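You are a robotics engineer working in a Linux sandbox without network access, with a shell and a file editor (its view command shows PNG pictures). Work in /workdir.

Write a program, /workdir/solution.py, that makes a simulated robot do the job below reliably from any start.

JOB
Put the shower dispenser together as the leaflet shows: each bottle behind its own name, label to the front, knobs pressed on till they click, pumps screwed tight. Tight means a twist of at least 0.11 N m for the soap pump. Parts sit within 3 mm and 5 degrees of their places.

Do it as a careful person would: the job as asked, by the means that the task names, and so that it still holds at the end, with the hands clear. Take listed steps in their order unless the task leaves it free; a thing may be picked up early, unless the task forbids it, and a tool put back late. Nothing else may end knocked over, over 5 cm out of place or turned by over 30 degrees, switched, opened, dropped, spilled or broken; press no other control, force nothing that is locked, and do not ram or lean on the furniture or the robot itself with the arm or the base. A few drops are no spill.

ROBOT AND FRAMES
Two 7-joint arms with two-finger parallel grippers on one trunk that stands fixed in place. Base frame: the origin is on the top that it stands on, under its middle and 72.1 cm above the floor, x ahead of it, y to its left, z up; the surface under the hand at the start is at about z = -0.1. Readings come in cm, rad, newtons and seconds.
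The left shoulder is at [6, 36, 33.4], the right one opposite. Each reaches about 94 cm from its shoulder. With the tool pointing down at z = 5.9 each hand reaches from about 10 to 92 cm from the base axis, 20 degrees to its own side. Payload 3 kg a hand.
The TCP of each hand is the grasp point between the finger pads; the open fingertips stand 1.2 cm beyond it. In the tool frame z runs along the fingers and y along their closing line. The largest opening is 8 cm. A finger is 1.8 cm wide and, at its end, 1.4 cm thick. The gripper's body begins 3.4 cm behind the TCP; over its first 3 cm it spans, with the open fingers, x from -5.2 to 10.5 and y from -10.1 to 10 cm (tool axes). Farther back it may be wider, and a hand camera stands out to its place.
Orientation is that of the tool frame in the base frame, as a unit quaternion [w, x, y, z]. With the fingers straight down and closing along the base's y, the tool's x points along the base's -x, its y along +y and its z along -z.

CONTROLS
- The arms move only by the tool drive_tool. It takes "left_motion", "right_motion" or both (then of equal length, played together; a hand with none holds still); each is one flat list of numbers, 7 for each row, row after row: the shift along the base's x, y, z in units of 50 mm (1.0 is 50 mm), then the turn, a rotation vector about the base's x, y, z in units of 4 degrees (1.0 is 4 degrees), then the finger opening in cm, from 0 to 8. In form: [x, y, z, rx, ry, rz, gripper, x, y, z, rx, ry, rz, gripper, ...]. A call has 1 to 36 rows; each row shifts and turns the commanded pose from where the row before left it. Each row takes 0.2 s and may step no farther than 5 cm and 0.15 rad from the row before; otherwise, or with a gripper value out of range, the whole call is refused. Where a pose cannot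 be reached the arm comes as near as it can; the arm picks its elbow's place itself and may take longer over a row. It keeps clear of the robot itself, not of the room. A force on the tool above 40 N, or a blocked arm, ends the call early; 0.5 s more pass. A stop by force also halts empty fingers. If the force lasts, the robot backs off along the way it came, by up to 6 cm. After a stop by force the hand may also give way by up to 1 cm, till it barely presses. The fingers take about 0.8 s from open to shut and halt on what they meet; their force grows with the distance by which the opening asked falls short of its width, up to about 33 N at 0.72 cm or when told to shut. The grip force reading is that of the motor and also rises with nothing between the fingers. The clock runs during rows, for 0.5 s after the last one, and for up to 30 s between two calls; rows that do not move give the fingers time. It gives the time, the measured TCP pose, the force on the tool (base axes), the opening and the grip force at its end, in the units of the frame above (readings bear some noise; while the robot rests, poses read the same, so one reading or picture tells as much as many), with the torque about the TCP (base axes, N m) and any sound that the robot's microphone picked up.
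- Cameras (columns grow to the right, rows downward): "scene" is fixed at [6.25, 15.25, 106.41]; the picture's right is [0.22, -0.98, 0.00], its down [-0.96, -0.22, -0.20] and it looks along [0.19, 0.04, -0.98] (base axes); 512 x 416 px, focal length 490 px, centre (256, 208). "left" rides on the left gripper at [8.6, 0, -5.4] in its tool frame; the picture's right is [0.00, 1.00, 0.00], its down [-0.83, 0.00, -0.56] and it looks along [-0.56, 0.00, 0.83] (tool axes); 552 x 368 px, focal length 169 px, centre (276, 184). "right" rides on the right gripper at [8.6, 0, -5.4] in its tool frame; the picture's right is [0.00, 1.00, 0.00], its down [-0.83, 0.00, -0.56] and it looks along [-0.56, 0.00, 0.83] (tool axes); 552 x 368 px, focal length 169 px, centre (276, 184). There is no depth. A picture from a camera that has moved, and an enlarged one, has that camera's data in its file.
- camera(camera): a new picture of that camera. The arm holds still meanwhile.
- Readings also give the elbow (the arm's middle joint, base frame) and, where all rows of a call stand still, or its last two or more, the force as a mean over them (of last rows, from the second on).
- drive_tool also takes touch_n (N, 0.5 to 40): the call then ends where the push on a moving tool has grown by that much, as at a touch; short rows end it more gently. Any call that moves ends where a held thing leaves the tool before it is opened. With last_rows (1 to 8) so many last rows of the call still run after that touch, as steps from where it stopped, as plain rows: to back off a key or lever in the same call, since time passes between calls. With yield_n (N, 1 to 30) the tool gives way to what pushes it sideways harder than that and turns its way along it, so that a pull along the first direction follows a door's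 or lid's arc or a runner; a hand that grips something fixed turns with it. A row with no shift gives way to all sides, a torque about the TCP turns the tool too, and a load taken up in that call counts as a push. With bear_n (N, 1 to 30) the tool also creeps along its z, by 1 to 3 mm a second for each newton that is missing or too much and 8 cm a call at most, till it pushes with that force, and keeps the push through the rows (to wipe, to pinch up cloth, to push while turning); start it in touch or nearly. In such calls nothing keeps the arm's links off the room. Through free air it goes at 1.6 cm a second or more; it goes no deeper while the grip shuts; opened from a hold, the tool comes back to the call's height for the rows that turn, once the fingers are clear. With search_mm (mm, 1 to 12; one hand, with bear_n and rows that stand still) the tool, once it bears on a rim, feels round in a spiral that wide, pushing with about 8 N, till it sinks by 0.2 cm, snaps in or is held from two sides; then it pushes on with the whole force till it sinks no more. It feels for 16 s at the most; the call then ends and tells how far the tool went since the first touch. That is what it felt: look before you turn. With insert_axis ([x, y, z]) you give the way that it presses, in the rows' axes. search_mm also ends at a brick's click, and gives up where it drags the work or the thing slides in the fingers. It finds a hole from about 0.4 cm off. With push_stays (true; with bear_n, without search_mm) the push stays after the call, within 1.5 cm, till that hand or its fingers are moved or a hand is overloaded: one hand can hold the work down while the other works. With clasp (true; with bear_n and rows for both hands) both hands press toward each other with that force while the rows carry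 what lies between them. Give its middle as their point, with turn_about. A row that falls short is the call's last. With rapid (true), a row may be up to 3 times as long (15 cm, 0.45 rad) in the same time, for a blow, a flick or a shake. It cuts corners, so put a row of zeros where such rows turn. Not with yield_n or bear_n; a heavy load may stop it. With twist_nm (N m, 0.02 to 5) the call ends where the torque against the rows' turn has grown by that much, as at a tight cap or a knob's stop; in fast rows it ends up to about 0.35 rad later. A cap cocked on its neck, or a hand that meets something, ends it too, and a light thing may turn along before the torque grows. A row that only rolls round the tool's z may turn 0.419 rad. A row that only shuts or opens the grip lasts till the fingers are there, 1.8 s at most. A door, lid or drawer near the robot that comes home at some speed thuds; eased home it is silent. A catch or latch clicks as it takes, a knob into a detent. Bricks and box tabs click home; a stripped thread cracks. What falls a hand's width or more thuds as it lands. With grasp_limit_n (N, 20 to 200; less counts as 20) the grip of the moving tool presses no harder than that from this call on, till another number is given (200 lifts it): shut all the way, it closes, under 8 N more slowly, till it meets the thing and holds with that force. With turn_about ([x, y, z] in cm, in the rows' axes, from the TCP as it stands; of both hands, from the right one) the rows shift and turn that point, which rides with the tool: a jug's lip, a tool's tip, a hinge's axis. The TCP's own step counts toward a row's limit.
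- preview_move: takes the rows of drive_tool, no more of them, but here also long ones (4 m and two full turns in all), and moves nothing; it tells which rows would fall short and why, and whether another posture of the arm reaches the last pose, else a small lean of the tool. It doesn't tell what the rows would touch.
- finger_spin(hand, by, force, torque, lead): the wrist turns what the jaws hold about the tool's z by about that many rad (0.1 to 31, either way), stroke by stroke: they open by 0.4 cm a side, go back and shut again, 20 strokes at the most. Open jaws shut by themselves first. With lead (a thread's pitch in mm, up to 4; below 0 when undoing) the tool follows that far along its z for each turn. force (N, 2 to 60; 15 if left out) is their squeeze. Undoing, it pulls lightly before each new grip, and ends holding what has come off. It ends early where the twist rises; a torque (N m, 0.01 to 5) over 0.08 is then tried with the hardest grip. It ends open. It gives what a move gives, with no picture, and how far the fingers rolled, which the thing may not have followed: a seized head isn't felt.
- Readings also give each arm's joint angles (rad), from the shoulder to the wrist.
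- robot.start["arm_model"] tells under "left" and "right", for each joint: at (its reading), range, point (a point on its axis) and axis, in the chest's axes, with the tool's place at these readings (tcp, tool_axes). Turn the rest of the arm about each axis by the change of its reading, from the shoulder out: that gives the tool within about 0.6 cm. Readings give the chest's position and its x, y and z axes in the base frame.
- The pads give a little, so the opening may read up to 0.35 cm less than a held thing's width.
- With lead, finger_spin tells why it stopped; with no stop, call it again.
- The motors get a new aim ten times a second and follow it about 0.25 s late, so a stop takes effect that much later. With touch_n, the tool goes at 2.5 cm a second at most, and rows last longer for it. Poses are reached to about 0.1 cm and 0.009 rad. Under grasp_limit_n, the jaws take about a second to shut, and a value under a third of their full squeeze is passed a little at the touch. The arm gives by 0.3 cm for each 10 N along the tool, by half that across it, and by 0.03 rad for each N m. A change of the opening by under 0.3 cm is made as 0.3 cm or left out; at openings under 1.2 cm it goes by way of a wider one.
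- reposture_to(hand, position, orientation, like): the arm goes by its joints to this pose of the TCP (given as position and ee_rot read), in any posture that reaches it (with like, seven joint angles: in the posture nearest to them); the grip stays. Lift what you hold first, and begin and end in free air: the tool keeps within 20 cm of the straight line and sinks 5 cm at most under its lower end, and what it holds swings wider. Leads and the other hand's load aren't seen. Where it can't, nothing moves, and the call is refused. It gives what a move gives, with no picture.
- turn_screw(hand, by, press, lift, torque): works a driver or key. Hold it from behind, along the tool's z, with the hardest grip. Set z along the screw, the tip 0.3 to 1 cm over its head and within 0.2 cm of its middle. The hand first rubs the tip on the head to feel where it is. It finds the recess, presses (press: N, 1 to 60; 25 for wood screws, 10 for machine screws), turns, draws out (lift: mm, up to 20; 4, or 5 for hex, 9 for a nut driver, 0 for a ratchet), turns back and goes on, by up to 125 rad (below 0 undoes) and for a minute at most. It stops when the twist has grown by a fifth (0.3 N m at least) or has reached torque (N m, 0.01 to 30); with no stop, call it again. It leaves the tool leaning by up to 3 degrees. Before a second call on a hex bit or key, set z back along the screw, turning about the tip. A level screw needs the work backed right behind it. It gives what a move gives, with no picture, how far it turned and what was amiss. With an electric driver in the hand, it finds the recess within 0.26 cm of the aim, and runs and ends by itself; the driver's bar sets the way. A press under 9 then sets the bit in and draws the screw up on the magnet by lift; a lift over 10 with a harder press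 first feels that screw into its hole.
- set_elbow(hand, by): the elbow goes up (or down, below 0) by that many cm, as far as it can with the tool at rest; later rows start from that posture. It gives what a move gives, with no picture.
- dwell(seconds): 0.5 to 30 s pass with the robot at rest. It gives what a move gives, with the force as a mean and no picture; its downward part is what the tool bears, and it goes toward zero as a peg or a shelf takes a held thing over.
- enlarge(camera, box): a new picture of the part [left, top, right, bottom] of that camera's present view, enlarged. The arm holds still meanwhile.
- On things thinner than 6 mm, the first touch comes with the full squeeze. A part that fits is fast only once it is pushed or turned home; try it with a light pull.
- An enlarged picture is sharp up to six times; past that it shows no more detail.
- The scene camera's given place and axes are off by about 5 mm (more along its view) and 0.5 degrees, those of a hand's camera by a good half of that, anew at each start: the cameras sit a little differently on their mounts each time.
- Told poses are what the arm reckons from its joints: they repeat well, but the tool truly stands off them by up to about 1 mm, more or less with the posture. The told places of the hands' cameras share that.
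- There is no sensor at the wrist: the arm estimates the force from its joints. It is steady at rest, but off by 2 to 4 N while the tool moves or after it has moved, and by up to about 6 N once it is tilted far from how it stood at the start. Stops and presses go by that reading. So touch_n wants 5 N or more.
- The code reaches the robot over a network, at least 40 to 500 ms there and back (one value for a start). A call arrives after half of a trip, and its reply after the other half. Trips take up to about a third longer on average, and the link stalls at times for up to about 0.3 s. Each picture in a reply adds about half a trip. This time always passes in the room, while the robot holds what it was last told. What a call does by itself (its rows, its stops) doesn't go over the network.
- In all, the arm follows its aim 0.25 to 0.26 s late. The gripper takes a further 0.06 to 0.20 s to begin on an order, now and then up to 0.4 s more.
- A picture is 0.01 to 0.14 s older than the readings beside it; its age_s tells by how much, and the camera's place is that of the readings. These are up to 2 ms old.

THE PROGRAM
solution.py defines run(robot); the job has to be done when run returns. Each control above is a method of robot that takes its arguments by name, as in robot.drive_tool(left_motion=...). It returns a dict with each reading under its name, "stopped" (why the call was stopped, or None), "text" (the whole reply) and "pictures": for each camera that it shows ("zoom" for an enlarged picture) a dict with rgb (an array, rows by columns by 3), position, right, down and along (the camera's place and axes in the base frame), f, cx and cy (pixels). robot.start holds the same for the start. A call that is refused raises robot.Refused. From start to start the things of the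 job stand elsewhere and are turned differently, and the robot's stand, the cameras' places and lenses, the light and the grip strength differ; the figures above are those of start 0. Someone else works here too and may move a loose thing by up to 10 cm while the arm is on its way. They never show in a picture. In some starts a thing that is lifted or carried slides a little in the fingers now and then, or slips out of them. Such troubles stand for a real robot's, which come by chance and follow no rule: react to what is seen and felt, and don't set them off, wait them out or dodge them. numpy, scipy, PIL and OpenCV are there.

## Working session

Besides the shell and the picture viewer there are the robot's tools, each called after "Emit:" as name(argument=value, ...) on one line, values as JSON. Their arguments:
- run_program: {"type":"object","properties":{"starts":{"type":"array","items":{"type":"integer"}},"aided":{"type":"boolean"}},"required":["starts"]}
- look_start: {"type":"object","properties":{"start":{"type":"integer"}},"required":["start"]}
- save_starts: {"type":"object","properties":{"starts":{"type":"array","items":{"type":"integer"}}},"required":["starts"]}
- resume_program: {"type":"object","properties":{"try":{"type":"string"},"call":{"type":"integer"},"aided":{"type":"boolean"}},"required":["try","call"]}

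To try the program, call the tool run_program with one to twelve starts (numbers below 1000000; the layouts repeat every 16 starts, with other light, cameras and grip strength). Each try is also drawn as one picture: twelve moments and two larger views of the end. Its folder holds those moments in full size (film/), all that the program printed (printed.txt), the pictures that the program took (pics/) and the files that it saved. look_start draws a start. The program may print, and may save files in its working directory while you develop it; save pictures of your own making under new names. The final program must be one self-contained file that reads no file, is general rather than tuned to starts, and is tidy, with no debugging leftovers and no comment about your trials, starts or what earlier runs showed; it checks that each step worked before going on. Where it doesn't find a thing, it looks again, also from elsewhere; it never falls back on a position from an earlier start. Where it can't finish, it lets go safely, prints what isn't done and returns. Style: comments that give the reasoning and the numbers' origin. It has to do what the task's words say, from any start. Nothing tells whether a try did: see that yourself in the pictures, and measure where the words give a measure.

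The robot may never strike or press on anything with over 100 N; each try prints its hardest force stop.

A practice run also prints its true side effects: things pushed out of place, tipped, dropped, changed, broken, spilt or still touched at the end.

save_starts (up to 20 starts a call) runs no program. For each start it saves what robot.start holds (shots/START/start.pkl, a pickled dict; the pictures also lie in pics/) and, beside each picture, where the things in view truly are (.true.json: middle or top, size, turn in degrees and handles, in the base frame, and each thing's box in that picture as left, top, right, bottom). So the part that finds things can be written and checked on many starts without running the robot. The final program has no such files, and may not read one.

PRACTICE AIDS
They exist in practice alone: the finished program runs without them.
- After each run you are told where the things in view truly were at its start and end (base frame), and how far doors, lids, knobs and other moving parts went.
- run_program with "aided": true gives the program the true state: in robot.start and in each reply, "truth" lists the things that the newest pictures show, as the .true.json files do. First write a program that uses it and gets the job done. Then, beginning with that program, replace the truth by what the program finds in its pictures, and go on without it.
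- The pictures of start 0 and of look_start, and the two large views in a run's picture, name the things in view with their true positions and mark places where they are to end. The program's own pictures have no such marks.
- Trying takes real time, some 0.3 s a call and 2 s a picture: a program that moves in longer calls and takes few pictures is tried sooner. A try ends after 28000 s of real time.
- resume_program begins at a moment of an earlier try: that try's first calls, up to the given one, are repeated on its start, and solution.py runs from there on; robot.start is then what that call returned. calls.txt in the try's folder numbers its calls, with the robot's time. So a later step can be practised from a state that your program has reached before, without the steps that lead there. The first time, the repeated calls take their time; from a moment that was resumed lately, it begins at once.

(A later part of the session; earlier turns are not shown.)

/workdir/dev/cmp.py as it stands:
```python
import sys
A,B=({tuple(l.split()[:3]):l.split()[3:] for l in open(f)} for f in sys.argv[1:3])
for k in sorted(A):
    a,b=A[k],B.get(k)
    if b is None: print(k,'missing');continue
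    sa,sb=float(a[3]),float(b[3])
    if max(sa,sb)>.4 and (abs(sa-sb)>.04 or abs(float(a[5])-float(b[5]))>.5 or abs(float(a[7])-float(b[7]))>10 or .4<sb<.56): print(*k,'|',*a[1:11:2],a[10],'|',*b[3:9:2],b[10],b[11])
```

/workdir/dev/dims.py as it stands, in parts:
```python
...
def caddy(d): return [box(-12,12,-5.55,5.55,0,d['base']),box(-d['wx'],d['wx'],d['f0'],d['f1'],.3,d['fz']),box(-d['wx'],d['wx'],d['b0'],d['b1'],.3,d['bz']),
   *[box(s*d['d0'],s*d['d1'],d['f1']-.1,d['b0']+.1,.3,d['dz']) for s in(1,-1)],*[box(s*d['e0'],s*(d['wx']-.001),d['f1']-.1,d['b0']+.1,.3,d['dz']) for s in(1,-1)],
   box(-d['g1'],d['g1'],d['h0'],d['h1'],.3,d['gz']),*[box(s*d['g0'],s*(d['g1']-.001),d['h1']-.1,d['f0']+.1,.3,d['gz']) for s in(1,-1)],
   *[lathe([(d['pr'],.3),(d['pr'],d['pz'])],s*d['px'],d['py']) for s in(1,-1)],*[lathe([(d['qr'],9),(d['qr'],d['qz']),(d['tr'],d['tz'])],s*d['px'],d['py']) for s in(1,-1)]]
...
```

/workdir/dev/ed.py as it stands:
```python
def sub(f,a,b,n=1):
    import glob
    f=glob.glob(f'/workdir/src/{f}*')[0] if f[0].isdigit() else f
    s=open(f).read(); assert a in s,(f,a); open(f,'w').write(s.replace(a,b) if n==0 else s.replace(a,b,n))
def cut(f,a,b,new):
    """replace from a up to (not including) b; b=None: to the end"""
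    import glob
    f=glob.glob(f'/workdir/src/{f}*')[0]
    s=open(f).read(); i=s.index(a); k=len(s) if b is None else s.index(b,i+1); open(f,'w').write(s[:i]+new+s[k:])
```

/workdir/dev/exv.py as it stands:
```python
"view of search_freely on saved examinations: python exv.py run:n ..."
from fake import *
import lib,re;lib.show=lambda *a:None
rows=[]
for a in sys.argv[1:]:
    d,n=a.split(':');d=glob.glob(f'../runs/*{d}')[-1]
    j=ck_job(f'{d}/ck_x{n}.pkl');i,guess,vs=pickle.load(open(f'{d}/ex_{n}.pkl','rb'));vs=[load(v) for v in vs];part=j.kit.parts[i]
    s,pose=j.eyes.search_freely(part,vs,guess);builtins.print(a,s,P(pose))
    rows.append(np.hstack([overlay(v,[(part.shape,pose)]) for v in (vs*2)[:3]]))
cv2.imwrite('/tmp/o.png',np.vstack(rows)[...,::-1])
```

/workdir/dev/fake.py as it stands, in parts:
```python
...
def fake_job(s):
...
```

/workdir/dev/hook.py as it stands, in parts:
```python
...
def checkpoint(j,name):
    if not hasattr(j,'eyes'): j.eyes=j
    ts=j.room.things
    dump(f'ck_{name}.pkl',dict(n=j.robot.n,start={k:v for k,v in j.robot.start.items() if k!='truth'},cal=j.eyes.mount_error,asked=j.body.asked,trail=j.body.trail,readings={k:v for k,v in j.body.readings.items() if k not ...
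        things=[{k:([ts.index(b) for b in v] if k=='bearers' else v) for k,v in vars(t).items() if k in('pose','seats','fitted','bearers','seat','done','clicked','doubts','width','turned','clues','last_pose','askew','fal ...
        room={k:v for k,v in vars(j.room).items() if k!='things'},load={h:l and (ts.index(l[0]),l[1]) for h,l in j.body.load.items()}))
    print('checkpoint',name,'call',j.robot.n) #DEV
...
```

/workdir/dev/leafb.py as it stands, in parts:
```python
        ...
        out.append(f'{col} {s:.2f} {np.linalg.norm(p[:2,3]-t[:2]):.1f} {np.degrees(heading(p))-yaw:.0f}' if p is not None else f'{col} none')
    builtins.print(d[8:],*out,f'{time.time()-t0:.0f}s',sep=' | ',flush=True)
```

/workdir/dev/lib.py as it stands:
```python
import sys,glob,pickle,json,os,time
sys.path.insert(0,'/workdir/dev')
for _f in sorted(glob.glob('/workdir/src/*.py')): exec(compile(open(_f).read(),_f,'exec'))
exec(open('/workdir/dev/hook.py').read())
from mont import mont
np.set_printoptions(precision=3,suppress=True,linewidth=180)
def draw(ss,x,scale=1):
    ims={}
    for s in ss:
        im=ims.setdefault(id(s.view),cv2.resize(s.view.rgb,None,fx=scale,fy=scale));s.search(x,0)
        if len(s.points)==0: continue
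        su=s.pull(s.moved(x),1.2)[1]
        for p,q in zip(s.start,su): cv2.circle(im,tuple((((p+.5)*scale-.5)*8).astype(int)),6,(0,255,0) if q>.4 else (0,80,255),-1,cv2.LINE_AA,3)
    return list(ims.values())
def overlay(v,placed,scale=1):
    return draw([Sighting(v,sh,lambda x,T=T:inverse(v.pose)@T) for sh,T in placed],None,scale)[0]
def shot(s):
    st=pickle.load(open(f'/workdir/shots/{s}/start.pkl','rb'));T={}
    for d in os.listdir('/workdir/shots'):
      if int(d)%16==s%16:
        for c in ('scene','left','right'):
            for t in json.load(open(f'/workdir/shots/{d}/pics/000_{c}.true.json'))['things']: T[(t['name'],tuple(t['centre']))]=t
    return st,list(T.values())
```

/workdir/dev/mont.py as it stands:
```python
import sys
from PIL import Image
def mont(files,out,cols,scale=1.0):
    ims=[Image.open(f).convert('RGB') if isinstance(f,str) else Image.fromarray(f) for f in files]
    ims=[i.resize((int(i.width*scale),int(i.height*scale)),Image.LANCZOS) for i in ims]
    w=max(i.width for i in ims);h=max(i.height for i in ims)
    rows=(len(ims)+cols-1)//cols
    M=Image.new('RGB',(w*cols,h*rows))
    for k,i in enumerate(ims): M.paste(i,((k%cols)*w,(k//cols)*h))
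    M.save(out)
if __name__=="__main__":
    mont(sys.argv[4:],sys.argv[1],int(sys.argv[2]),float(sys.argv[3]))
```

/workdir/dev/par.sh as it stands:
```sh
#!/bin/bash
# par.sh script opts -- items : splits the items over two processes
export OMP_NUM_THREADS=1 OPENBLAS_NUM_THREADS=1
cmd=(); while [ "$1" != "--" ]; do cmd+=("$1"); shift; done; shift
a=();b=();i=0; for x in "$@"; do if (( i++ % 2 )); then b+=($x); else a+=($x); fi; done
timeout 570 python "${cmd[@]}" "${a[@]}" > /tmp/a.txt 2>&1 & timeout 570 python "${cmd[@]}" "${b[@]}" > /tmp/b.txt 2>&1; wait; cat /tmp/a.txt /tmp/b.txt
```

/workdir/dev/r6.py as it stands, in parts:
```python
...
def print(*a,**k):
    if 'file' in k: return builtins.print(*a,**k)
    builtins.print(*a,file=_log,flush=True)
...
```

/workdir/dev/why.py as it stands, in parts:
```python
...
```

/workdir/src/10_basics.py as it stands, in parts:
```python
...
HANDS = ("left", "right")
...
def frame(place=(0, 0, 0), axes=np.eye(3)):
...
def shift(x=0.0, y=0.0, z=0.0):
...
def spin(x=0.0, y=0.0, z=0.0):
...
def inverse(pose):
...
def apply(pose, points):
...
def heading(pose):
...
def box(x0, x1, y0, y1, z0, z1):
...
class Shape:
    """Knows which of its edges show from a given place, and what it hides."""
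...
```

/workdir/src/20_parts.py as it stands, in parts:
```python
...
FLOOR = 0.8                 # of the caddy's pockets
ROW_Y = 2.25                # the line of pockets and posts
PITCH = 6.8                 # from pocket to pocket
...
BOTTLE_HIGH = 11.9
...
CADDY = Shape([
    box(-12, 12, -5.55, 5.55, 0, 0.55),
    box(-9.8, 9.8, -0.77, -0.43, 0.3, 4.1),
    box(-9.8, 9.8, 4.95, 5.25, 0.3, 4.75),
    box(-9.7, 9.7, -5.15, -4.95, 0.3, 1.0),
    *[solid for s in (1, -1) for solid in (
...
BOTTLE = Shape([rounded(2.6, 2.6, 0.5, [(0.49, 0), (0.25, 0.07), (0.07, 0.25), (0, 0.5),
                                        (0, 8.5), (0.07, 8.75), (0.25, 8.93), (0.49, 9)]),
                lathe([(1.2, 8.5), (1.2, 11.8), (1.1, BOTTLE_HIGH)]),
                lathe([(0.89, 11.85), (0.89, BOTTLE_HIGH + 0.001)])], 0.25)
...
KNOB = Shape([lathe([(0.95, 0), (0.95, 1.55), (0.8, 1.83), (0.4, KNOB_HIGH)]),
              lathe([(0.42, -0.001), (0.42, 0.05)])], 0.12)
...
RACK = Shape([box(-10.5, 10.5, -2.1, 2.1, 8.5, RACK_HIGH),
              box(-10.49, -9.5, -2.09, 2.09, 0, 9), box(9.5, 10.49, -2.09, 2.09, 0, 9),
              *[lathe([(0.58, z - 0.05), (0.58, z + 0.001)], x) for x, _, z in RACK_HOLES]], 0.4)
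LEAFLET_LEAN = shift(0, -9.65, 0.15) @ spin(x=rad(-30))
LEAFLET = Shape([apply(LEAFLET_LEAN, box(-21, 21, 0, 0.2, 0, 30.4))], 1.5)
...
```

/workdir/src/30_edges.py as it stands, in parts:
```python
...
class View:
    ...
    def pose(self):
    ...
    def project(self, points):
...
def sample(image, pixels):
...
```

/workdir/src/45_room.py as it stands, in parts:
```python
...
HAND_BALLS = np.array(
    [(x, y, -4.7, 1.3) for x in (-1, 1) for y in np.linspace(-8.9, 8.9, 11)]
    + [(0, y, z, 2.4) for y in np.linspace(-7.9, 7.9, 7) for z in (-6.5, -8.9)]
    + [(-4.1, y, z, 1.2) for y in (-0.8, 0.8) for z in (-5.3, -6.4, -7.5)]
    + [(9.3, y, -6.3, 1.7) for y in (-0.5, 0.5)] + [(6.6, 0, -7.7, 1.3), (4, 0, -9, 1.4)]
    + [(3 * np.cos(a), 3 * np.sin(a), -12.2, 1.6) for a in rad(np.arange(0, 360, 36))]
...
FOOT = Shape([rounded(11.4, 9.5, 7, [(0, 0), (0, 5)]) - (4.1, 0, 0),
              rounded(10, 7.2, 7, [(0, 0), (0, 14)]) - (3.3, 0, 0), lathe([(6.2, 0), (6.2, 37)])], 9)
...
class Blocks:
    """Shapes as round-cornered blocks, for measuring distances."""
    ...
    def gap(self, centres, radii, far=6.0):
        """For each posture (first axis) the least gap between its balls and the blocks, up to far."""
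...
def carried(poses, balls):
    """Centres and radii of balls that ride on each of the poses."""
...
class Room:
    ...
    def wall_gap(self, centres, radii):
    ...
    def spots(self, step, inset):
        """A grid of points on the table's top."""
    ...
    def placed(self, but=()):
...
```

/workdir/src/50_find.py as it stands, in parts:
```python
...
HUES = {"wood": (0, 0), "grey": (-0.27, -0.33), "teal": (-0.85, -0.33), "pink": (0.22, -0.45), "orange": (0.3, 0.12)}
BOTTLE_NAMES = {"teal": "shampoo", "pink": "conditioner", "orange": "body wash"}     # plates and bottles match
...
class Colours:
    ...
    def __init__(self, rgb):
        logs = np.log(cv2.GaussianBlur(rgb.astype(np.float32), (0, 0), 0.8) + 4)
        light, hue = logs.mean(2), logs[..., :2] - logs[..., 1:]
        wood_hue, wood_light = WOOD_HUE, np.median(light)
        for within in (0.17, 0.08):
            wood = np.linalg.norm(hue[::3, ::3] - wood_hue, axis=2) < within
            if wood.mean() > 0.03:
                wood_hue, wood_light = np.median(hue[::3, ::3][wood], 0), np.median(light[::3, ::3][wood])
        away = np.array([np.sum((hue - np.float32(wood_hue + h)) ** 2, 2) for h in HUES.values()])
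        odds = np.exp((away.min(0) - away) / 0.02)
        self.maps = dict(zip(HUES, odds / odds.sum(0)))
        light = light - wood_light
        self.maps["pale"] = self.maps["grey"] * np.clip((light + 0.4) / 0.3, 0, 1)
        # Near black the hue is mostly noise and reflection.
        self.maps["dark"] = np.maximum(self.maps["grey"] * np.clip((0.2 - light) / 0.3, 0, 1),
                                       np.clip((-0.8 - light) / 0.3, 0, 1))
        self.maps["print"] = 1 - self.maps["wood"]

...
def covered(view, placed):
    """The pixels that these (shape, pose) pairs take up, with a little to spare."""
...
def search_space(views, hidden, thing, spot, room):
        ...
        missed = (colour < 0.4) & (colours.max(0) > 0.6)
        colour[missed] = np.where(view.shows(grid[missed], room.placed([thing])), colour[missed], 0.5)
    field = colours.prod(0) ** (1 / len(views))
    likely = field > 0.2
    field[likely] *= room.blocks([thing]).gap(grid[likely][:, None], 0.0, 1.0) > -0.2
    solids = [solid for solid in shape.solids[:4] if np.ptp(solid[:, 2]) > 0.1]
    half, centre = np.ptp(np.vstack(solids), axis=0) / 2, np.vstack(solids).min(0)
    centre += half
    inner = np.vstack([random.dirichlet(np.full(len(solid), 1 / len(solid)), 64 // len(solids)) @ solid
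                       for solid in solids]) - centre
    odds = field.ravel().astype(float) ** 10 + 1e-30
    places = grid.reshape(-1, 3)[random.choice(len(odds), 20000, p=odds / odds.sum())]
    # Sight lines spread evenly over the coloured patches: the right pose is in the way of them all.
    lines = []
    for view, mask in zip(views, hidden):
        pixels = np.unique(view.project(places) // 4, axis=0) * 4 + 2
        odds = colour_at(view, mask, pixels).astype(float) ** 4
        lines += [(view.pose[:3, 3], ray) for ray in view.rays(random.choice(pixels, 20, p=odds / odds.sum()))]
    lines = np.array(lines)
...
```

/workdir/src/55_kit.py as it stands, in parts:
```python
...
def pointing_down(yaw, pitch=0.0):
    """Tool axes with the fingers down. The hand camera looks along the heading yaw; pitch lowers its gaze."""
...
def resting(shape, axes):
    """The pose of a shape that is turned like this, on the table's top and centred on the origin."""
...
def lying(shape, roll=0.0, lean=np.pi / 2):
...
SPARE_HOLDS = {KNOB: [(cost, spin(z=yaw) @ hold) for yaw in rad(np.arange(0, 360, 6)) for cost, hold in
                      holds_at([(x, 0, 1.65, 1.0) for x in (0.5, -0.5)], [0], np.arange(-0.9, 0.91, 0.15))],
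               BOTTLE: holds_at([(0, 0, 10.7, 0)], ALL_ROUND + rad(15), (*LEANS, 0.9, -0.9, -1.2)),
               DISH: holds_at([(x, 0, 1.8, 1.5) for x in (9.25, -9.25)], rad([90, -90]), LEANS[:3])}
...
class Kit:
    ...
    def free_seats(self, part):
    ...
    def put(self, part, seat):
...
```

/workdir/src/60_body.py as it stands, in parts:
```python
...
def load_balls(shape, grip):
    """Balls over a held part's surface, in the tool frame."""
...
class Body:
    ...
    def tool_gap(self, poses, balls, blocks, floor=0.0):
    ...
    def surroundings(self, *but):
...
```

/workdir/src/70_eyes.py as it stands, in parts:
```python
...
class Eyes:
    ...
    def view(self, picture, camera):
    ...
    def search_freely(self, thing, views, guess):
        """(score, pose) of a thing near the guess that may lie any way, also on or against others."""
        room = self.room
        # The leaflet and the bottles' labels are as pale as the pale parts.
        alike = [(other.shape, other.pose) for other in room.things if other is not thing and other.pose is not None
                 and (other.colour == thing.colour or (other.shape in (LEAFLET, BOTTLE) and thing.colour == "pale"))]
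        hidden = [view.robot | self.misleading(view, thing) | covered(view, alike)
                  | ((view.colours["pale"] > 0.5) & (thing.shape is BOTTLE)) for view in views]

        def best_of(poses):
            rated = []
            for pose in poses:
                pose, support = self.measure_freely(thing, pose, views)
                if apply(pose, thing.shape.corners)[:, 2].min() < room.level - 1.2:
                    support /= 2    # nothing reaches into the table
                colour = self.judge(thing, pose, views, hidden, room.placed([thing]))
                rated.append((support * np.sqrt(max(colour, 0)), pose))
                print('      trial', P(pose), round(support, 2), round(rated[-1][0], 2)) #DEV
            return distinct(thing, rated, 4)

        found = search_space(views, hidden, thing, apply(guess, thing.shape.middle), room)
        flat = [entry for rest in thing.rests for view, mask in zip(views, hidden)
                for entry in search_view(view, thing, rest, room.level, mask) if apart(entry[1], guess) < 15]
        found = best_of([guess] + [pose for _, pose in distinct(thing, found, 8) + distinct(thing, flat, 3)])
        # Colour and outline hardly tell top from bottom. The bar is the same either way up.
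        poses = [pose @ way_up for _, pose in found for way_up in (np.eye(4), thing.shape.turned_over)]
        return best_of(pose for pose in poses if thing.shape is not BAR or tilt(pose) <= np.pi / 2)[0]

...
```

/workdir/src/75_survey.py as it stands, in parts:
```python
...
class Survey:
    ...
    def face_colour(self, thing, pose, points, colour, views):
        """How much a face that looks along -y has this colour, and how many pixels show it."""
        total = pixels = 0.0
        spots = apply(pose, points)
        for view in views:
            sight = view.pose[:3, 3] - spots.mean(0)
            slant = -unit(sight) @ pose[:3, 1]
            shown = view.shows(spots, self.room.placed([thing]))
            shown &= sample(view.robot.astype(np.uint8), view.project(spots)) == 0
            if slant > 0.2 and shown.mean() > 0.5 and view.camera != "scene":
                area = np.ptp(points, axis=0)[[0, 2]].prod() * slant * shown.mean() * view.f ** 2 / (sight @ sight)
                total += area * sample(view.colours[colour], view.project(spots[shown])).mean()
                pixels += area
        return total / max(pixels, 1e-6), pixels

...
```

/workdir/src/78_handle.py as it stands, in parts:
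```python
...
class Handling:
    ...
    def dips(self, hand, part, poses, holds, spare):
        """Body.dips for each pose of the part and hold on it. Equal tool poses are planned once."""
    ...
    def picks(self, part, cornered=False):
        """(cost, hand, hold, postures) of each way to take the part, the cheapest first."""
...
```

View /tmp/o.png

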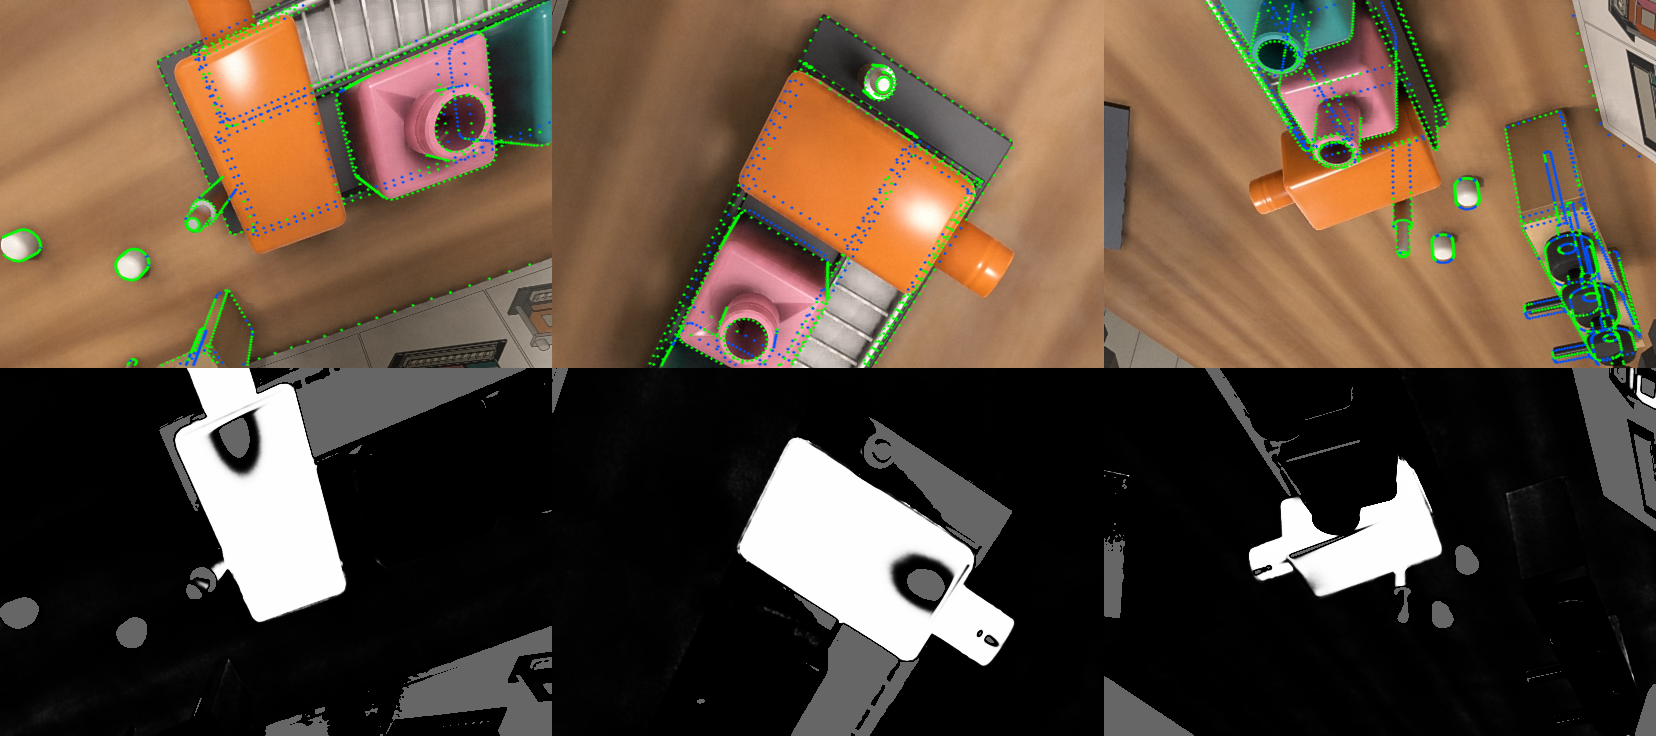

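```bash
cd /workdir/dev; python - <<'EOF'
from ed import *
sub('50','''        self.maps = dict(zip(HUES, odds / odds.sum(0)))
''','''        self.hues = dict(zip(HUES, odds / odds.sum(0)))
        self.maps = dict(self.hues)
        for colour in BOTTLE_NAMES:     # labels and highlights belong to the bottle round them
            self.maps[colour] = np.maximum(self.hues[colour], ndimage.binary_fill_holes(self.hues[colour] > 0.5))
''')
sub('75','sample(view.colours[colour], view.project(spots[shown]))','sample(view.colours.hues[colour], view.project(spots[shown]))')
sub('70','''covered(view, alike)
                  | ((view.colours["pale"] > 0.5) & (thing.shape is BOTTLE)) for view in views]''','covered(view, alike) for view in views]')
sub('50','''    inner = np.vstack([random.dirichlet(np.full(len(solid), 1 / len(solid)), 64 // len(solids)) @ solid
                       for solid in solids]) - centre
''','''    sizes = np.sqrt([np.ptp(solid, axis=0).prod() for solid in solids])
    inner = np.vstack([random.dirichlet(np.full(len(solid), 1 / len(solid)), round(count)) @ solid
                       for solid, count in zip(solids, 64 * sizes / sizes.sum())]) - centre
''')
EOF
./par.sh exb.py -- $(cat /tmp/ex2.txt) > /tmp/n1.txt; sort /tmp/n1.txt | grep -v none | awk '$7<0.6 || $14!="OK"' | cut -c5-
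```

```text
start206 530 second_pump there 0 score 0.61 err 3.4 dt 0 tilt 90 FALSE 4s
start206 627 second_pump there 0 score 0.59 err 3.4 dt 0 tilt 90 FALSE 4s
start206 717 second_pump there 1 score 0.61 err 3.5 dt 1 tilt 89 FALSE 4s
start206 761 second_pump there 0 score 0.62 err 3.3 dt 0 tilt 90 FALSE 4s
start206 872 second_pump there 1 score 0.65 err 9.8 dt 0 tilt 0 FALSE 4s
start213 408 second_knob there 0 score 0.23 err 10.0 dt 90 tilt 0 MISS 2s
start218 395 conditioner_bottle there 0 score 0.82 err 3.5 dt 0 tilt 90 FALSE 4s
```

```bash
cd /workdir/dev; sort /tmp/n1.txt | grep none | awk '{print $1,$2,$3,$7}' | paste - - - ; ./par.sh exb.py -- $(cat /tmp/ex.txt) > /tmp/exb2.txt; wc -l /tmp/exb2.txt; python cmp.py /tmp/exb1.txt /tmp/exb2.txt | awk '{a=$6; b=$12; if (b<a+0.001 || $10!=$15 || b<.56) print}' | cut -c1-130
```

```text
047_start210 108 third_pump 0.02	047_start210 137 third_pump 0.22	047_start213 394 second_knob 0.00
148 /tmp/exb2.txt
032_start12 534 second_knob | 0 0.64 6.2 0 1 FALSE | 0.30 5.3 44 MISS 2s
```

```bash
cd /workdir/dev; python - <<'EOF'
A,B=({tuple(l.split()[:3]):l.split()[3:] for l in open(f)} for f in ('/tmp/exb1.txt','/tmp/exb2.txt'))
from collections import Counter
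print(Counter((A[k][10],B[k][10]) for k in A if k in B))
for k in sorted(B):
    a,b=A.get(k),B[k]
    if a is None or a[10]!=b[10] or (b[10] in('FALSE','weak')) or (b[10]!='OK' and float(b[3])>.38): print(*k,'|',*(a[1:11:2]+[a[10]] if a else []),'|',*b[3:9:2],b[10])
EOF
python exv.py 032_start12:534 | tail -1
```

```text
Counter({('OK', 'OK'): 96, ('none', 'none'): 29, ('FALSE', 'FALSE'): 15, ('MISS', 'MISS'): 7, ('FALSE', 'MISS'): 1})
032_start12 534 second_knob | 0 0.64 6.2 0 1 FALSE | 0.30 5.3 44 MISS
032_start4 597 third_pump | 2 0.69 1.5 1 0 FALSE | 0.68 1.5 1 FALSE
032_start8 477 second_knob | 0 0.74 2.5 3 91 FALSE | 0.74 2.5 3 FALSE
032_start9 127 drip_dish | 5 0.66 7.0 11 2 FALSE | 0.66 7.0 11 FALSE
032_start9 78 drip_dish | 2 0.73 1.7 1 0 FALSE | 0.73 1.7 1 FALSE
033_start22 225 shampoo_bottle | 0 0.64 3.4 0 90 FALSE | 0.74 3.4 0 FALSE
033_start25 140 shampoo_bottle | 1 0.70 3.3 2 2 FALSE | 0.73 3.3 2 FALSE
035_start39 157 drip_dish | 0 0.62 3.2 8 0 FALSE | 0.67 3.5 1 FALSE
035_start42 237 shampoo_bottle | 0 0.62 3.4 1 89 FALSE | 0.72 3.4 1 FALSE
041_start112 139 drip_dish | 5 0.56 16.3 7 1 FALSE | 0.73 16.3 7 FALSE
041_start117 227 drip_dish | 0 0.71 2.5 0 90 FALSE | 0.71 2.5 0 FALSE
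043_start1005 122 drip_dish | 5 0.74 16.5 1 1 FALSE | 0.71 16.5 1 FALSE
043_start1010 439 drip_dish | 0 0.71 1.7 0 0 FALSE | 0.71 1.7 0 FALSE
044_start1014 184 drip_dish | 0 0.72 1.7 1 1 FALSE | 0.72 1.7 1 FALSE
044_start1022 273 shampoo_bottle | 0 0.77 3.3 0 90 FALSE | 0.77 3.3 0 FALSE
044_start1022 553 body_wash_bottle | 0 0.77 3.3 0 90 FALSE | 0.78 3.3 0 FALSE
032_start12:534 0.29949150650405704 [43.28 -7.30 12.54 yaw 145.1 tilt 45.4]
```

View /tmp/o.png

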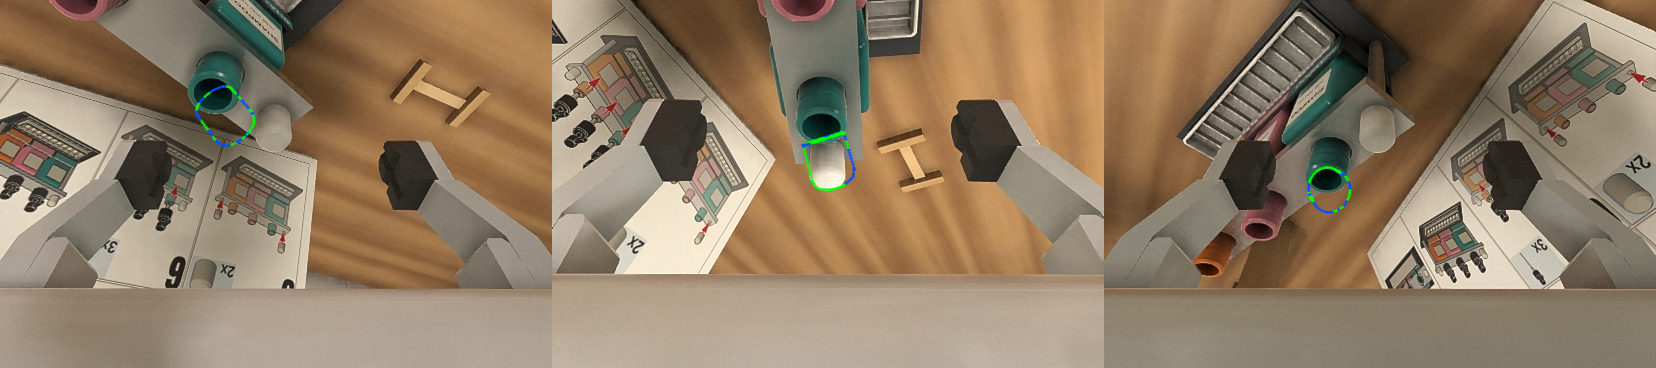

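```bash
cd /workdir/dev; grep -v "trial\|^   label\|^find" ../runs/047_start212/log.txt | sed -n 18,60p | cut -c1-150; ls ../runs/047_start212/ck_t* | head -30 | tr '\n' ' '
```

```text
   legs 3 drift [ 0.22 -0.1  -0.24 -0.09  0.39  0.11 -0.42]
   width 0.22
   grip [-0.01 -0.02 -0.1 ] [0.71 0.27 0.34] 0.78
INDUCED drip dish call 60
drip dish: the drip dish slipped out of the fingers
TROUBLE at call 62
checkpoint t62 call 62
   POSTURE [0.1  0.03 0.01 1.99 0.09 1.57 0.18] [-0.3   0.03  0.42  1.99  0.08  1.57  0.18]
seek drip dish 0.82 [52.24 -27.57 -0.03 yaw 85.1 tilt 0.0]
checkpoint x82 call 82
   in seat? drip dish 0.48 [37.37 -22.02 0.82 yaw -63.3 tilt 0.0]
examined drip dish 0.7 [52.25 -27.61 1.87 yaw 85.2 tilt 179.6]
   ripple 0.023
   ripple 0.048
   ripple 0.036
   turned over [52.25 -27.62 0.10 yaw 85.2 tilt 2.1]
drip dish: no hand can get at the drip dish
TROUBLE at call 82
checkpoint t82 call 82
seek drip dish 0.83 [52.27 -27.51 -0.03 yaw 85.2 tilt 0.0]
checkpoint x99 call 99
   in seat? drip dish 0.51 [37.44 -22.01 0.64 yaw -63.3 tilt 0.0]
examined drip dish 0.7 [52.27 -27.61 1.76 yaw 85.2 tilt 179.5]
   ripple 0.037
   ripple 0.05
   ripple 0.038
   turned over [52.37 -27.60 0.20 yaw 85.2 tilt 7.2]
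drip dish: no hand can get at the drip dish
TROUBLE at call 99
checkpoint t99 call 99
seek drip dish 0.83 [52.25 -27.52 -0.03 yaw 85.2 tilt 0.0]
checkpoint x116 call 116
   in seat? drip dish 0.52 [37.43 -22.01 0.62 yaw -63.3 tilt 0.0]
examined drip dish 0.7 [52.27 -27.61 1.74 yaw -94.8 tilt 179.4]
   ripple 0.032
   ripple 0.053
   ripple 0.036
   turned over [52.33 -27.61 0.14 yaw -94.8 tilt 5.5]
drip dish: no hand can get at the drip dish
TROUBLE at call 116
checkpoint t116 call 116
seek drip dish 0.83 [52.26 -27.51 -0.03 yaw 85.2 tilt 0.0]
checkpoint x133 call 133
../runs/047_start212/ck_t116.pkl ../runs/047_start212/ck_t133.pkl ../runs/047_start212/ck_t150.pkl ../runs/047_start212/ck_t167.pkl ../runs/047_start212/ck_t184.pkl ../runs/047_start212/ck_t201.pkl ../runs/047_start212/ck_t218.pkl ../runs/047_start212/ck_t235.pkl ../runs/047_start212/ck_t252.pkl ../runs/047_start212/ck_t269.pkl ../runs/047_start212/ck_t286.pkl ../runs/047_start212/ck_t303.pkl ../runs/047_start212/ck_t320.pkl ../runs/047_start212/ck_t337.pkl ../runs/047_start212/ck_t354.pkl ../runs/047_start212/ck_t371.pkl ../runs/047_start212/ck_t388.pkl ../runs/047_start212/ck_t62.pkl ../runs/047_start212/ck_t82.pkl ../runs/047_start212/ck_t99.pkl 
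```

```bash
cd /workdir/dev; grep "TRUTH drip" ../runs/047_start212/trace.txt | tail -2; python why.py ../runs/047_start212/ck_t82.pkl 0 12; python exv.py 047_start212:82 | tail -1
```

```text
   TRUTH drip dish [55.0, -29.3, 38.2] -68.0 48
   TRUTH drip dish [52.2, -27.6, 0.7] -95.0 0
[52.23 -27.61 -0.01 yaw 85.2 tilt 0.0] False False rack [39.81 -47.54 -0.04 yaw -94.8 tilt 0.0] table [77.85 -22.37 0.00 yaw -5.0 tilt 0.0] 150
196 0 64 0
0
047_start212:82 0.7023193644689248 [52.25 -27.61 1.87 yaw 85.2 tilt 179.6]
```

View /tmp/o.png

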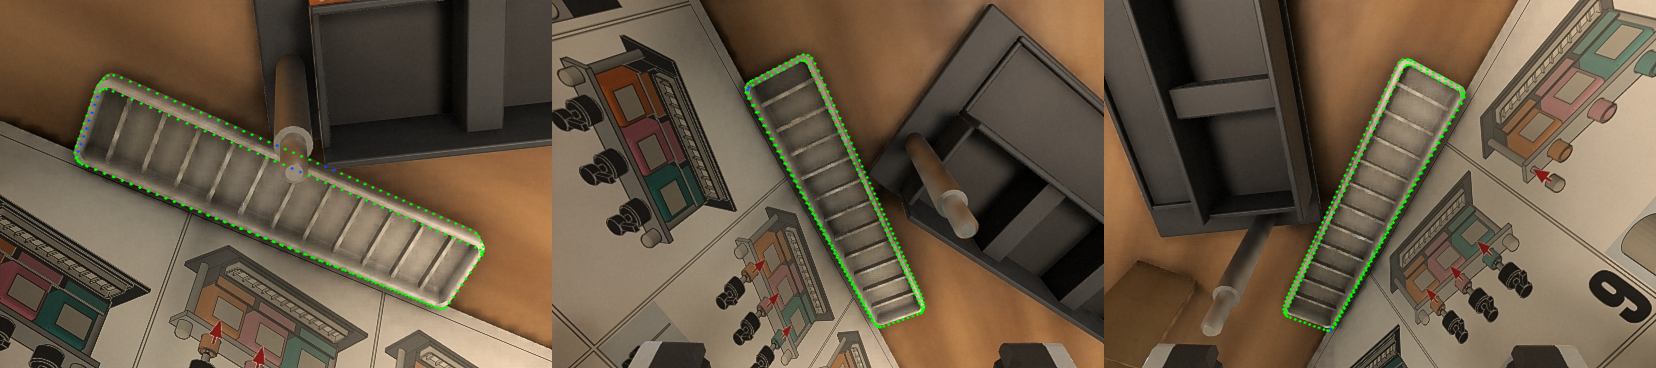

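```bash
cd /workdir/dev; cat > kpick.py <<'EOF'
"share of landing places next to obstacles that have no pick: python kpick.py idx:rest:near n"
from fake import *
import lib;lib.print=lambda *a,**k:None
N=int(sys.argv[1]);jobs={}
for case in sys.argv[2:]:
    idx,rest,near=case.split(':');idx=int(idx);rng=np.random.default_rng(idx);bad=[];t0=time.time()
    for n in range(N):
        s=n%16;j=fake_job(s);k=j.kit;j.room.cruise=BOTTLE_HIGH;j.room.bar_rest=k.bar.pose
        for b,x in zip(k.bottles,(-1,0,1)): b.seats=[shift(x*PITCH,ROW_Y,FLOOR)]
        for p in k.parts[:idx]: k.put(p,k.free_seats(p)[0])
        part=k.parts[idx];sh=part.shape
        R={'up':np.eye(4),'lie':lying(sh),'edge':resting(sh,spin(x=np.pi/2)),'down':resting(sh,spin(x=np.pi))}[rest]
        real=[(LEAFLET,p) for _,p in [(0,k.leaflet.pose)]]
        leaf=(Shape([box(-21,21,0,30,0,30)],30),k.leaflet.pose@LEAFLET_LEAN)
        allb=Blocks(j.room.placed([part,k.leaflet])+[leaf]+j.body.fixed)
        tgt=Blocks({'leaf':[leaf],'caddy':[(CADDY,k.caddy.pose)],'rack':[(RACK,k.rack.pose)],'foot':j.body.fixed}[near])
        balls=load_balls(sh,np.eye(4))*[1,1,1,0];spots=j.room.spots(1.,4.)
        while 1:
            yaw=heading(k.leaflet.pose)+rng.integers(2)*np.pi+rng.normal(0,.15,500) if near=='leaf' and n%3 else rng.uniform(0,7,500)
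            T=np.array([frame(spots[rng.integers(len(spots))]+[*rng.uniform(0,1,2),0])@spin(z=y)@R for y in yaw])
            c=carried(T,balls);ok=(allb.gap(*c)>0)&(tgt.gap(*c)<1.5)&(j.room.wall_gap(*c)>0)&(np.linalg.norm(T[:,:2,3]-k.caddy.pose[:2,3],axis=1)<40)&(apply(inverse(k.leaflet.pose),T[:,:3,3])[:,1]<-9)
            if ok.any(): break
        part.pose=T[ok][0];part.askew=part.fallen=rest!='up'
        if not j.handling.picks(part): bad.append(n);checkpoint(j,'x') if 0 else None
    builtins.print(case,f'{len(bad)}/{N}',bad,f'{time.time()-t0:.0f}s',flush=True)
EOF
./par.sh kpick.py 24 -- 0:up:leaf 0:up:caddy 0:down:leaf 0:down:caddy 0:edge:leaf 0:edge:caddy 2:up:leaf 2:up:caddy 2:lie:leaf 2:lie:caddy 5:up:leaf 5:up:caddy 5:up:rack 0:up:foot 2:lie:foot 2:up:foot 5:up:foot 4:up:caddy 4:up:leaf 0:up:rack
```

```text
0:up:leaf 8/24 [3, 6, 11, 12, 13, 21, 22, 23] 28s
0:down:leaf 19/24 [1, 2, 3, 4, 5, 7, 9, 10, 11, 12, 13, 14, 15, 17, 18, 19, 21, 22, 23] 31s
0:edge:leaf 12/24 [1, 5, 6, 7, 10, 11, 15, 16, 17, 19, 22, 23] 32s
2:up:leaf 0/24 [] 29s
2:lie:leaf 13/24 [1, 4, 5, 7, 8, 9, 10, 11, 13, 17, 19, 22, 23] 28s
5:up:leaf 16/24 [0, 1, 2, 4, 5, 7, 8, 9, 15, 16, 17, 19, 20, 21, 22, 23] 59s
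5:up:rack 17/24 [0, 3, 5, 6, 7, 9, 11, 12, 13, 14, 15, 16, 18, 19, 20, 21, 23] 77s
2:lie:foot 5/24 [0, 2, 7, 15, 16] 31s
5:up:foot 22/24 [0, 1, 2, 3, 5, 6, 7, 8, 9, 10, 11, 12, 13, 14, 15, 16, 17, 18, 20, 21, 22, 23] 45s
4:up:leaf 7/24 [1, 7, 8, 13, 15, 17, 22] 24s
0:up:caddy 1/24 [1] 35s
0:down:caddy 4/24 [5, 8, 17, 21] 36s
0:edge:caddy 2/24 [9, 22] 35s
2:up:caddy 0/24 [] 29s
2:lie:caddy 3/24 [4, 12, 18] 30s
5:up:caddy 12/24 [0, 1, 2, 3, 9, 11, 12, 16, 17, 18, 20, 22] 69s
0:up:foot 5/24 [3, 7, 8, 17, 21] 28s
2:up:foot 0/24 [] 29s
4:up:caddy 5/24 [0, 1, 5, 7, 23] 25s
0:up:rack 2/24 [19, 21] 29s
```

```bash
cd /workdir/dev; cat kin.py | cut -c1-220; for d in ../runs/0{27,28,31,32,33,35,39,41,44,45,47}_*; do python - $d <<'EOF'
import sys,re,numpy as np
d=sys.argv[1];seen={};out=[];n=0;grabbed=False
for l in open(d+'/trace.txt'):
    m=re.match(r'\s+TRUTH (.*) (\[.*\]) (\S+) (\S+)',l)
    if m and m[1] in('lock knob','caddy','wall caddy','shower caddy') or m and 'caddy' in m[1]:
        c=np.array(eval(m[2]))
        if 'knob' in m[1] and c[2]>2: continue
        seen.setdefault(m[1][-5:],[]).append(np.round(c[:2],1).tolist())
if len(seen.get(' knob',[]))>2 or len(seen.get('caddy',[]))>1: print(d[8:],{k:v[:4] for k,v in seen.items() if len(v)>(2 if 'knob' in k else 1)})
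EOF
done
```

```text
# offline kinematic run of the whole job (no vision): python kin.py [-v] [-m seed] layouts...
from fake import *
import traceback
class Kin:
    class Refused(Exception): pass
    def __init__(s,j): s.j=j;s.start=j.robot.start;s.n=0;s.q={h:j.body.joints(h) for h in HANDS};s.w={h:8. for h in HANDS};s.swings=0
    def reply(s,stopped=None):
        s.n+=1;r=dict(text='heard: snap',stopped=stopped)
        for h in HANDS:
            T=s.j.body.arms[h].tool_pose(s.q[h])[0]
            r.update({h+'_joint angles':s.q[h],h+'_position':T[:3,3],h+'_ee_rot':np.roll(Rotation.from_matrix(T[:3,:3]).as_quat(),1),h+'_gripper_width':s.w[h],h+'_ft_torque':0})
        return r
    def dwell(s,**k): return s.reply()
    def reposture_to(s,hand,like,**k): s.q[hand]=np.array(like);s.swings+=1;return s.reply()
    def track(s,k):
        h='left' if 'left_motion' in k else 'right';a=s.j.body.arms[h];q=s.q[h];T=a.tool_pose(q)[0];bad=False
        about=apply(inverse(T),T[:3,3]+k.get('turn_about',np.zeros(3)))
        for r in np.reshape(k[h+'_motion'],(-1,7)):
            if np.any(r[:6]):
                p=apply(T,about)+5*r[:3];R=turn(rad(4*r[3:6]))@T[:3,:3];T=frame(p-R@about,R)
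                qq,ok=a.solve(T,[q],spare=.005);q=qq[0];bad|=not ok[0]
        return h,q,T,r[6],bad
    def preview_move(s,**k): return dict(text='fall short' if s.track(k)[4] else 'ok')
    def drive_tool(s,**k):
        h,s.q[h],T,w,bad=s.track(k)
        if w>0: s.w[h]=w
        elif not s.j.body.load[h]: s.w[h]-=s.j.handling.GAPE if s.w[h]>s.j.handling.GAPE else 0
        return s.reply()
def over(j,p,i):
    x,y,_=apply(inverse(j.room.table),p);return i<-x<TABLE_DEEP-i and abs(y)<j.room.width/2-i
def kin_job(s,move=0):
    j=fake_job(s);k=j.kit;rng=np.random.default_rng([s,move]);j.room.cruise=BOTTLE_HIGH;j.room.bar_rest=k.bar.pose
    if s==5: k.knobs[1].pose=shift(14.82,-46.65,j.room.level)
    for t in k.parts:
        if t.pose is None: t.pose=shift(*apply(k.rack.pose,(rng.uniform(-6,6),-8,0))[:2],j.room.level)
    for i,t in zip(rng.permutation(3),k.bottles): t.seats=[shift((i-1)*PITCH,ROW_Y,FLOOR)];t.clues[0]=1
    for p in k.pumps: p.bearers=[k.rack]
    if move:
        for t in [k.caddy,k.dish,*k.bottles,*k.knobs]:
            for _ in range(20):
                T=shift(*(rng.uniform(3,10)*unit(rng.normal(size=2))))@t.pose@spin(z=rng.normal(0,.2) if t in(k.caddy,k.dish) else rng.uniform(0,7))
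                pts=apply(T,t.shape.points)
                if Blocks(j.room.placed([t])+j.body.fixed).gap(pts[None],np.zeros(len(pts)))[0]>2.5 and over(j,T[:3,3],6): t.pose=T;break
    j.robot=j.body.robot=Kin(j);j.body.readings.update(j.robot.reply())
    S=j.survey;none=lambda *a,**k:None
    j.eyes.wide=j.eyes.close=S.find=S.confirm=S.measure_caddy=j.handling.measure_grip=none
    j.eyes.measure=lambda t,p,*a,**k:(p,.8);S.review=lambda *a:[];S.nozzle_lag=lambda *a:.5;S.is_in_seat=lambda *a:True;j.fitting.feel=lambda *a:True
    return j
import lib
def quiet(verbose):
    out=[]
    def pr(*a,**k):
        out.append(' '.join(map(str,a)))
        if verbose: builtins.print(*a)
    lib.print=pr;lib.show=lib.checkpoint=lib.dump=lambda *a,**k:None
    return out
def brief(out):
    r=[]
    for l in out:
        w=l.split()
        if l.startswith('take'): i=[k for k,x in enumerate(w) if x in HANDS][0];r.append(w[i][0]+w[i+1][:3])
        elif l.startswith('   station'): r.append('s'+w[-1][:-3])
        elif l.startswith('   no way'): r.append('n')
        elif l.startswith('   preview'): r.append('p')
        elif ': ' in l and not l.startswith(' '): r.append('!'+l.split(': ',1)[1][-28:])
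    return ' '.join(r)[:230]
if __name__=='__main__':
    args=sys.argv[1:];out=quiet('-v' in args);move=0
    if '-v' in args: args.remove('-v')
    if args[0]=='-m': move=int(args[1]);args=args[2:]
    for s in map(int,args):
        j=kin_job(s,move);t0=time.time();res=[];ok='OK'
        for t in j.kit.parts:
            out.clear()
            if not j.assemble(t):
                ok='FAIL';j.body.load={h:None for h in HANDS};j.kit.put(t,j.kit.free_seats(t)[0]);out.insert(0,'x: FAILED')
            res.append(t.name.split()[-1][:2]+' '+brief(out))
        builtins.print(s,ok,' | '.join(res),f'[{j.robot.n} calls {j.robot.swings} swings {time.time()-t0:.0f}s]',flush=True)
027_start11 {'caddy': [[35.6, -16.7], [31.5, -23.2]]}
031_start14 {' knob': [[30.3, -32.2], [34.7, -49.1], [29.3, -54.8]]}
032_start0 {' knob': [[23.1, 6.1], [36.1, -1.5], [36.7, -13.2], [36.2, -14.4]]}
032_start13 {' knob': [[32.3, -35.0], [28.6, -39.1], [42.8, -3.1], [40.7, 2.1]]}
032_start2 {' knob': [[38.3, -38.4], [39.3, -51.8], [48.9, -28.4]]}
032_start3 {' knob': [[33.4, -46.6], [34.2, -55.7], [38.1, -40.8], [37.9, -42.3]]}
032_start4 {' knob': [[23.1, -30.2], [29.9, -47.1], [56.5, -0.4]]}
032_start8 {' knob': [[33.9, -34.9], [32.4, -46.9], [20.2, -44.4]]}
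039_start103 {' knob': [[28.1, -43.2], [24.5, -52.4], [43.1, -67.2], [58.0, -59.7]]}
041_start116 {'caddy': [[39.7, -20.9], [38.9, -14.0]]}
044_start1012 {' knob': [[23.1, -30.2], [29.9, -47.1], [17.6, -35.5]]}
045_start204 {' knob': [[29.3, -32.0], [23.5, -45.7], [29.7, -34.5], [24.1, -48.8]]}
045_start205 {' knob': [[32.3, -35.0], [28.6, -39.1], [41.2, -13.4], [42.0, -12.9]]}
045_start207 {' knob': [[35.7, -43.6], [39.5, -53.0], [51.7, -61.5]]}
047_start211 {' knob': [[33.4, -46.5], [34.2, -55.7], [39.4, -56.9]]}
```

```bash
cd /workdir/dev; cat > /tmp/kn.py <<'EOF'
from fake import *
import lib;lib.print=lambda *a,**k:None
def fam(name,rng):
    if name=='A': return [h for _,h in SPARE_HOLDS[KNOB]]
    n=6000;roll=rng.uniform(-1,1,n)*{'B':0,'C':.35,'D':.7}[name]
    return [shift(z=1.25)@spin(z=rng.uniform(0,7))@spin(x=r)@pointing_down(0,rng.uniform(-1.35,1.35))@shift(rng.uniform(-.5,.5),0,-.65) for r in roll]
for near in sys.argv[2:]:
    rng=np.random.default_rng(1);res={}
    for n in range(int(sys.argv[1])):
        s=(n*3+2)%16;j=fake_job(s);k=j.kit;j.room.cruise=BOTTLE_HIGH;j.room.bar_rest=k.bar.pose
        for b,x in zip(k.bottles,(-1,0,1)): b.seats=[shift(x*PITCH,ROW_Y,FLOOR)]
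        for p in k.parts[:6]: k.put(p,k.free_seats(p)[0])
        part=k.parts[6];sh=part.shape
        leaf=(Shape([box(-21,21,0,30,0,30)],30),k.leaflet.pose@LEAFLET_LEAN)
        fixed=j.body.fixed+[(Shape([box(-17,9.5,-10.5,10.5,0,2)]),p) for s_,p in j.body.fixed if s_ is FOOT]
        rack=(Shape([box(-10.5,10.5,-2.1,2.1,0,9)]),k.rack.pose)
        allb=Blocks(j.room.placed([part,k.leaflet])+[leaf,rack]+fixed)
        tgt=Blocks({'leaf':[leaf],'caddy':[(CADDY,k.caddy.pose)],'rack':[rack],'foot':fixed}[near])
        balls=load_balls(sh,np.eye(4))*[1,1,1,0];spots=j.room.spots(1.,4.)
        for _ in range(200):
            T=np.array([frame(spots[rng.integers(len(spots))]+[*rng.uniform(0,1,2),0]) for y in range(500)])
            c=carried(T,balls);ok=(allb.gap(*c)>1)&(tgt.gap(*c)<2.5)&(np.linalg.norm(T[:,:2,3]-k.rack.pose[:2,3],axis=1)<30)&(apply(inverse(k.leaflet.pose),T[:,:3,3])[:,1]<-9)
            if ok.any(): break
        else: continue
        part.pose=T[ok][0];b=j.body;blocks=b.surroundings(part)
        for f,h in (('A',2.3),('B',2.3),('B',.8),('C',2.3),('C',.8),('D',.8)):
            goals=part.pose@np.array(fam(f,rng));good=False
            goals=goals[(b.tool_gap(goals,HAND_BALLS,blocks)>.5)&(b.fixed_blocks.gap(*carried(goals,HAND_BALLS))>2.3)]
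            goals=goals[rng.permutation(len(goals))[:150]]
            for hand in HANDS[::-1]:
                if len(goals) and not good: good=np.isfinite(b.dips(hand,goals,[h]*len(goals),np.full(len(goals),3.3),blocks)[0]).any()
            res.setdefault((f,h),[]).append('.' if good else 'X')
    for key,v in res.items(): builtins.print(near,key,''.join(v),flush=True)
EOF
PYTHONPATH=$PYTHONPATH:. ./par.sh /tmp/kn.py 32 -- rack foot caddy leaf
```

```text
rack ('A', 2.3) .XX..X.X....XXXXX..XXX.X.XXX.X..
rack ('B', 2.3) .XX..X......XXXX...XXX.X.XXX.X..
rack ('B', 0.8) .XX..X.......XXX...XXX.X.XXX.X..
rack ('C', 2.3) .X..........XX.X...XXX.X.XXX.X..
rack ('C', 0.8) ............XX.X...XXX.X.XXX.X..
rack ('D', 0.8) .XX..X......XXXX...XXX.X.XXX.X..
caddy ('A', 2.3) X..X..X..X.XXX..X.XX.XXXX.......
caddy ('B', 2.3) ...X..X..X.XXX..X.XX.XXXX.......
caddy ('B', 0.8) ...X..X..X.XXX..X.XX.XXXX.......
caddy ('C', 2.3) ...X..X..X.XXX..X.XX.XXXX.......
caddy ('C', 0.8) ...X..X..X.XXX..X.XX.XXXX.......
caddy ('D', 0.8) ...X..X..X.XXX..X.XX.XXXX.......
foot ('A', 2.3) ............................
foot ('B', 2.3) ............................
foot ('B', 0.8) ............................
foot ('C', 2.3) ............................
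foot ('C', 0.8) ............................
foot ('D', 0.8) ............................
leaf ('A', 2.3) XXXX.XXXX.XXXX.XXXXX.XXXXXX..X..
leaf ('B', 2.3) XXXX.X.XX...XX.XXXXX.XXXXXX..XX.
leaf ('B', 0.8) XXXX.X.XX.X.XX.XXXXX.XXXXXX..X..
leaf ('C', 2.3) XXXX...XX...XX..XXXX...XXXX..XX.
leaf ('C', 0.8) XXXX.X.XX.X.XX..XXXX..XXXXX..XX.
leaf ('D', 0.8) XXXX...XX.X.XX..XXXX.X.XXXX..XX.
```

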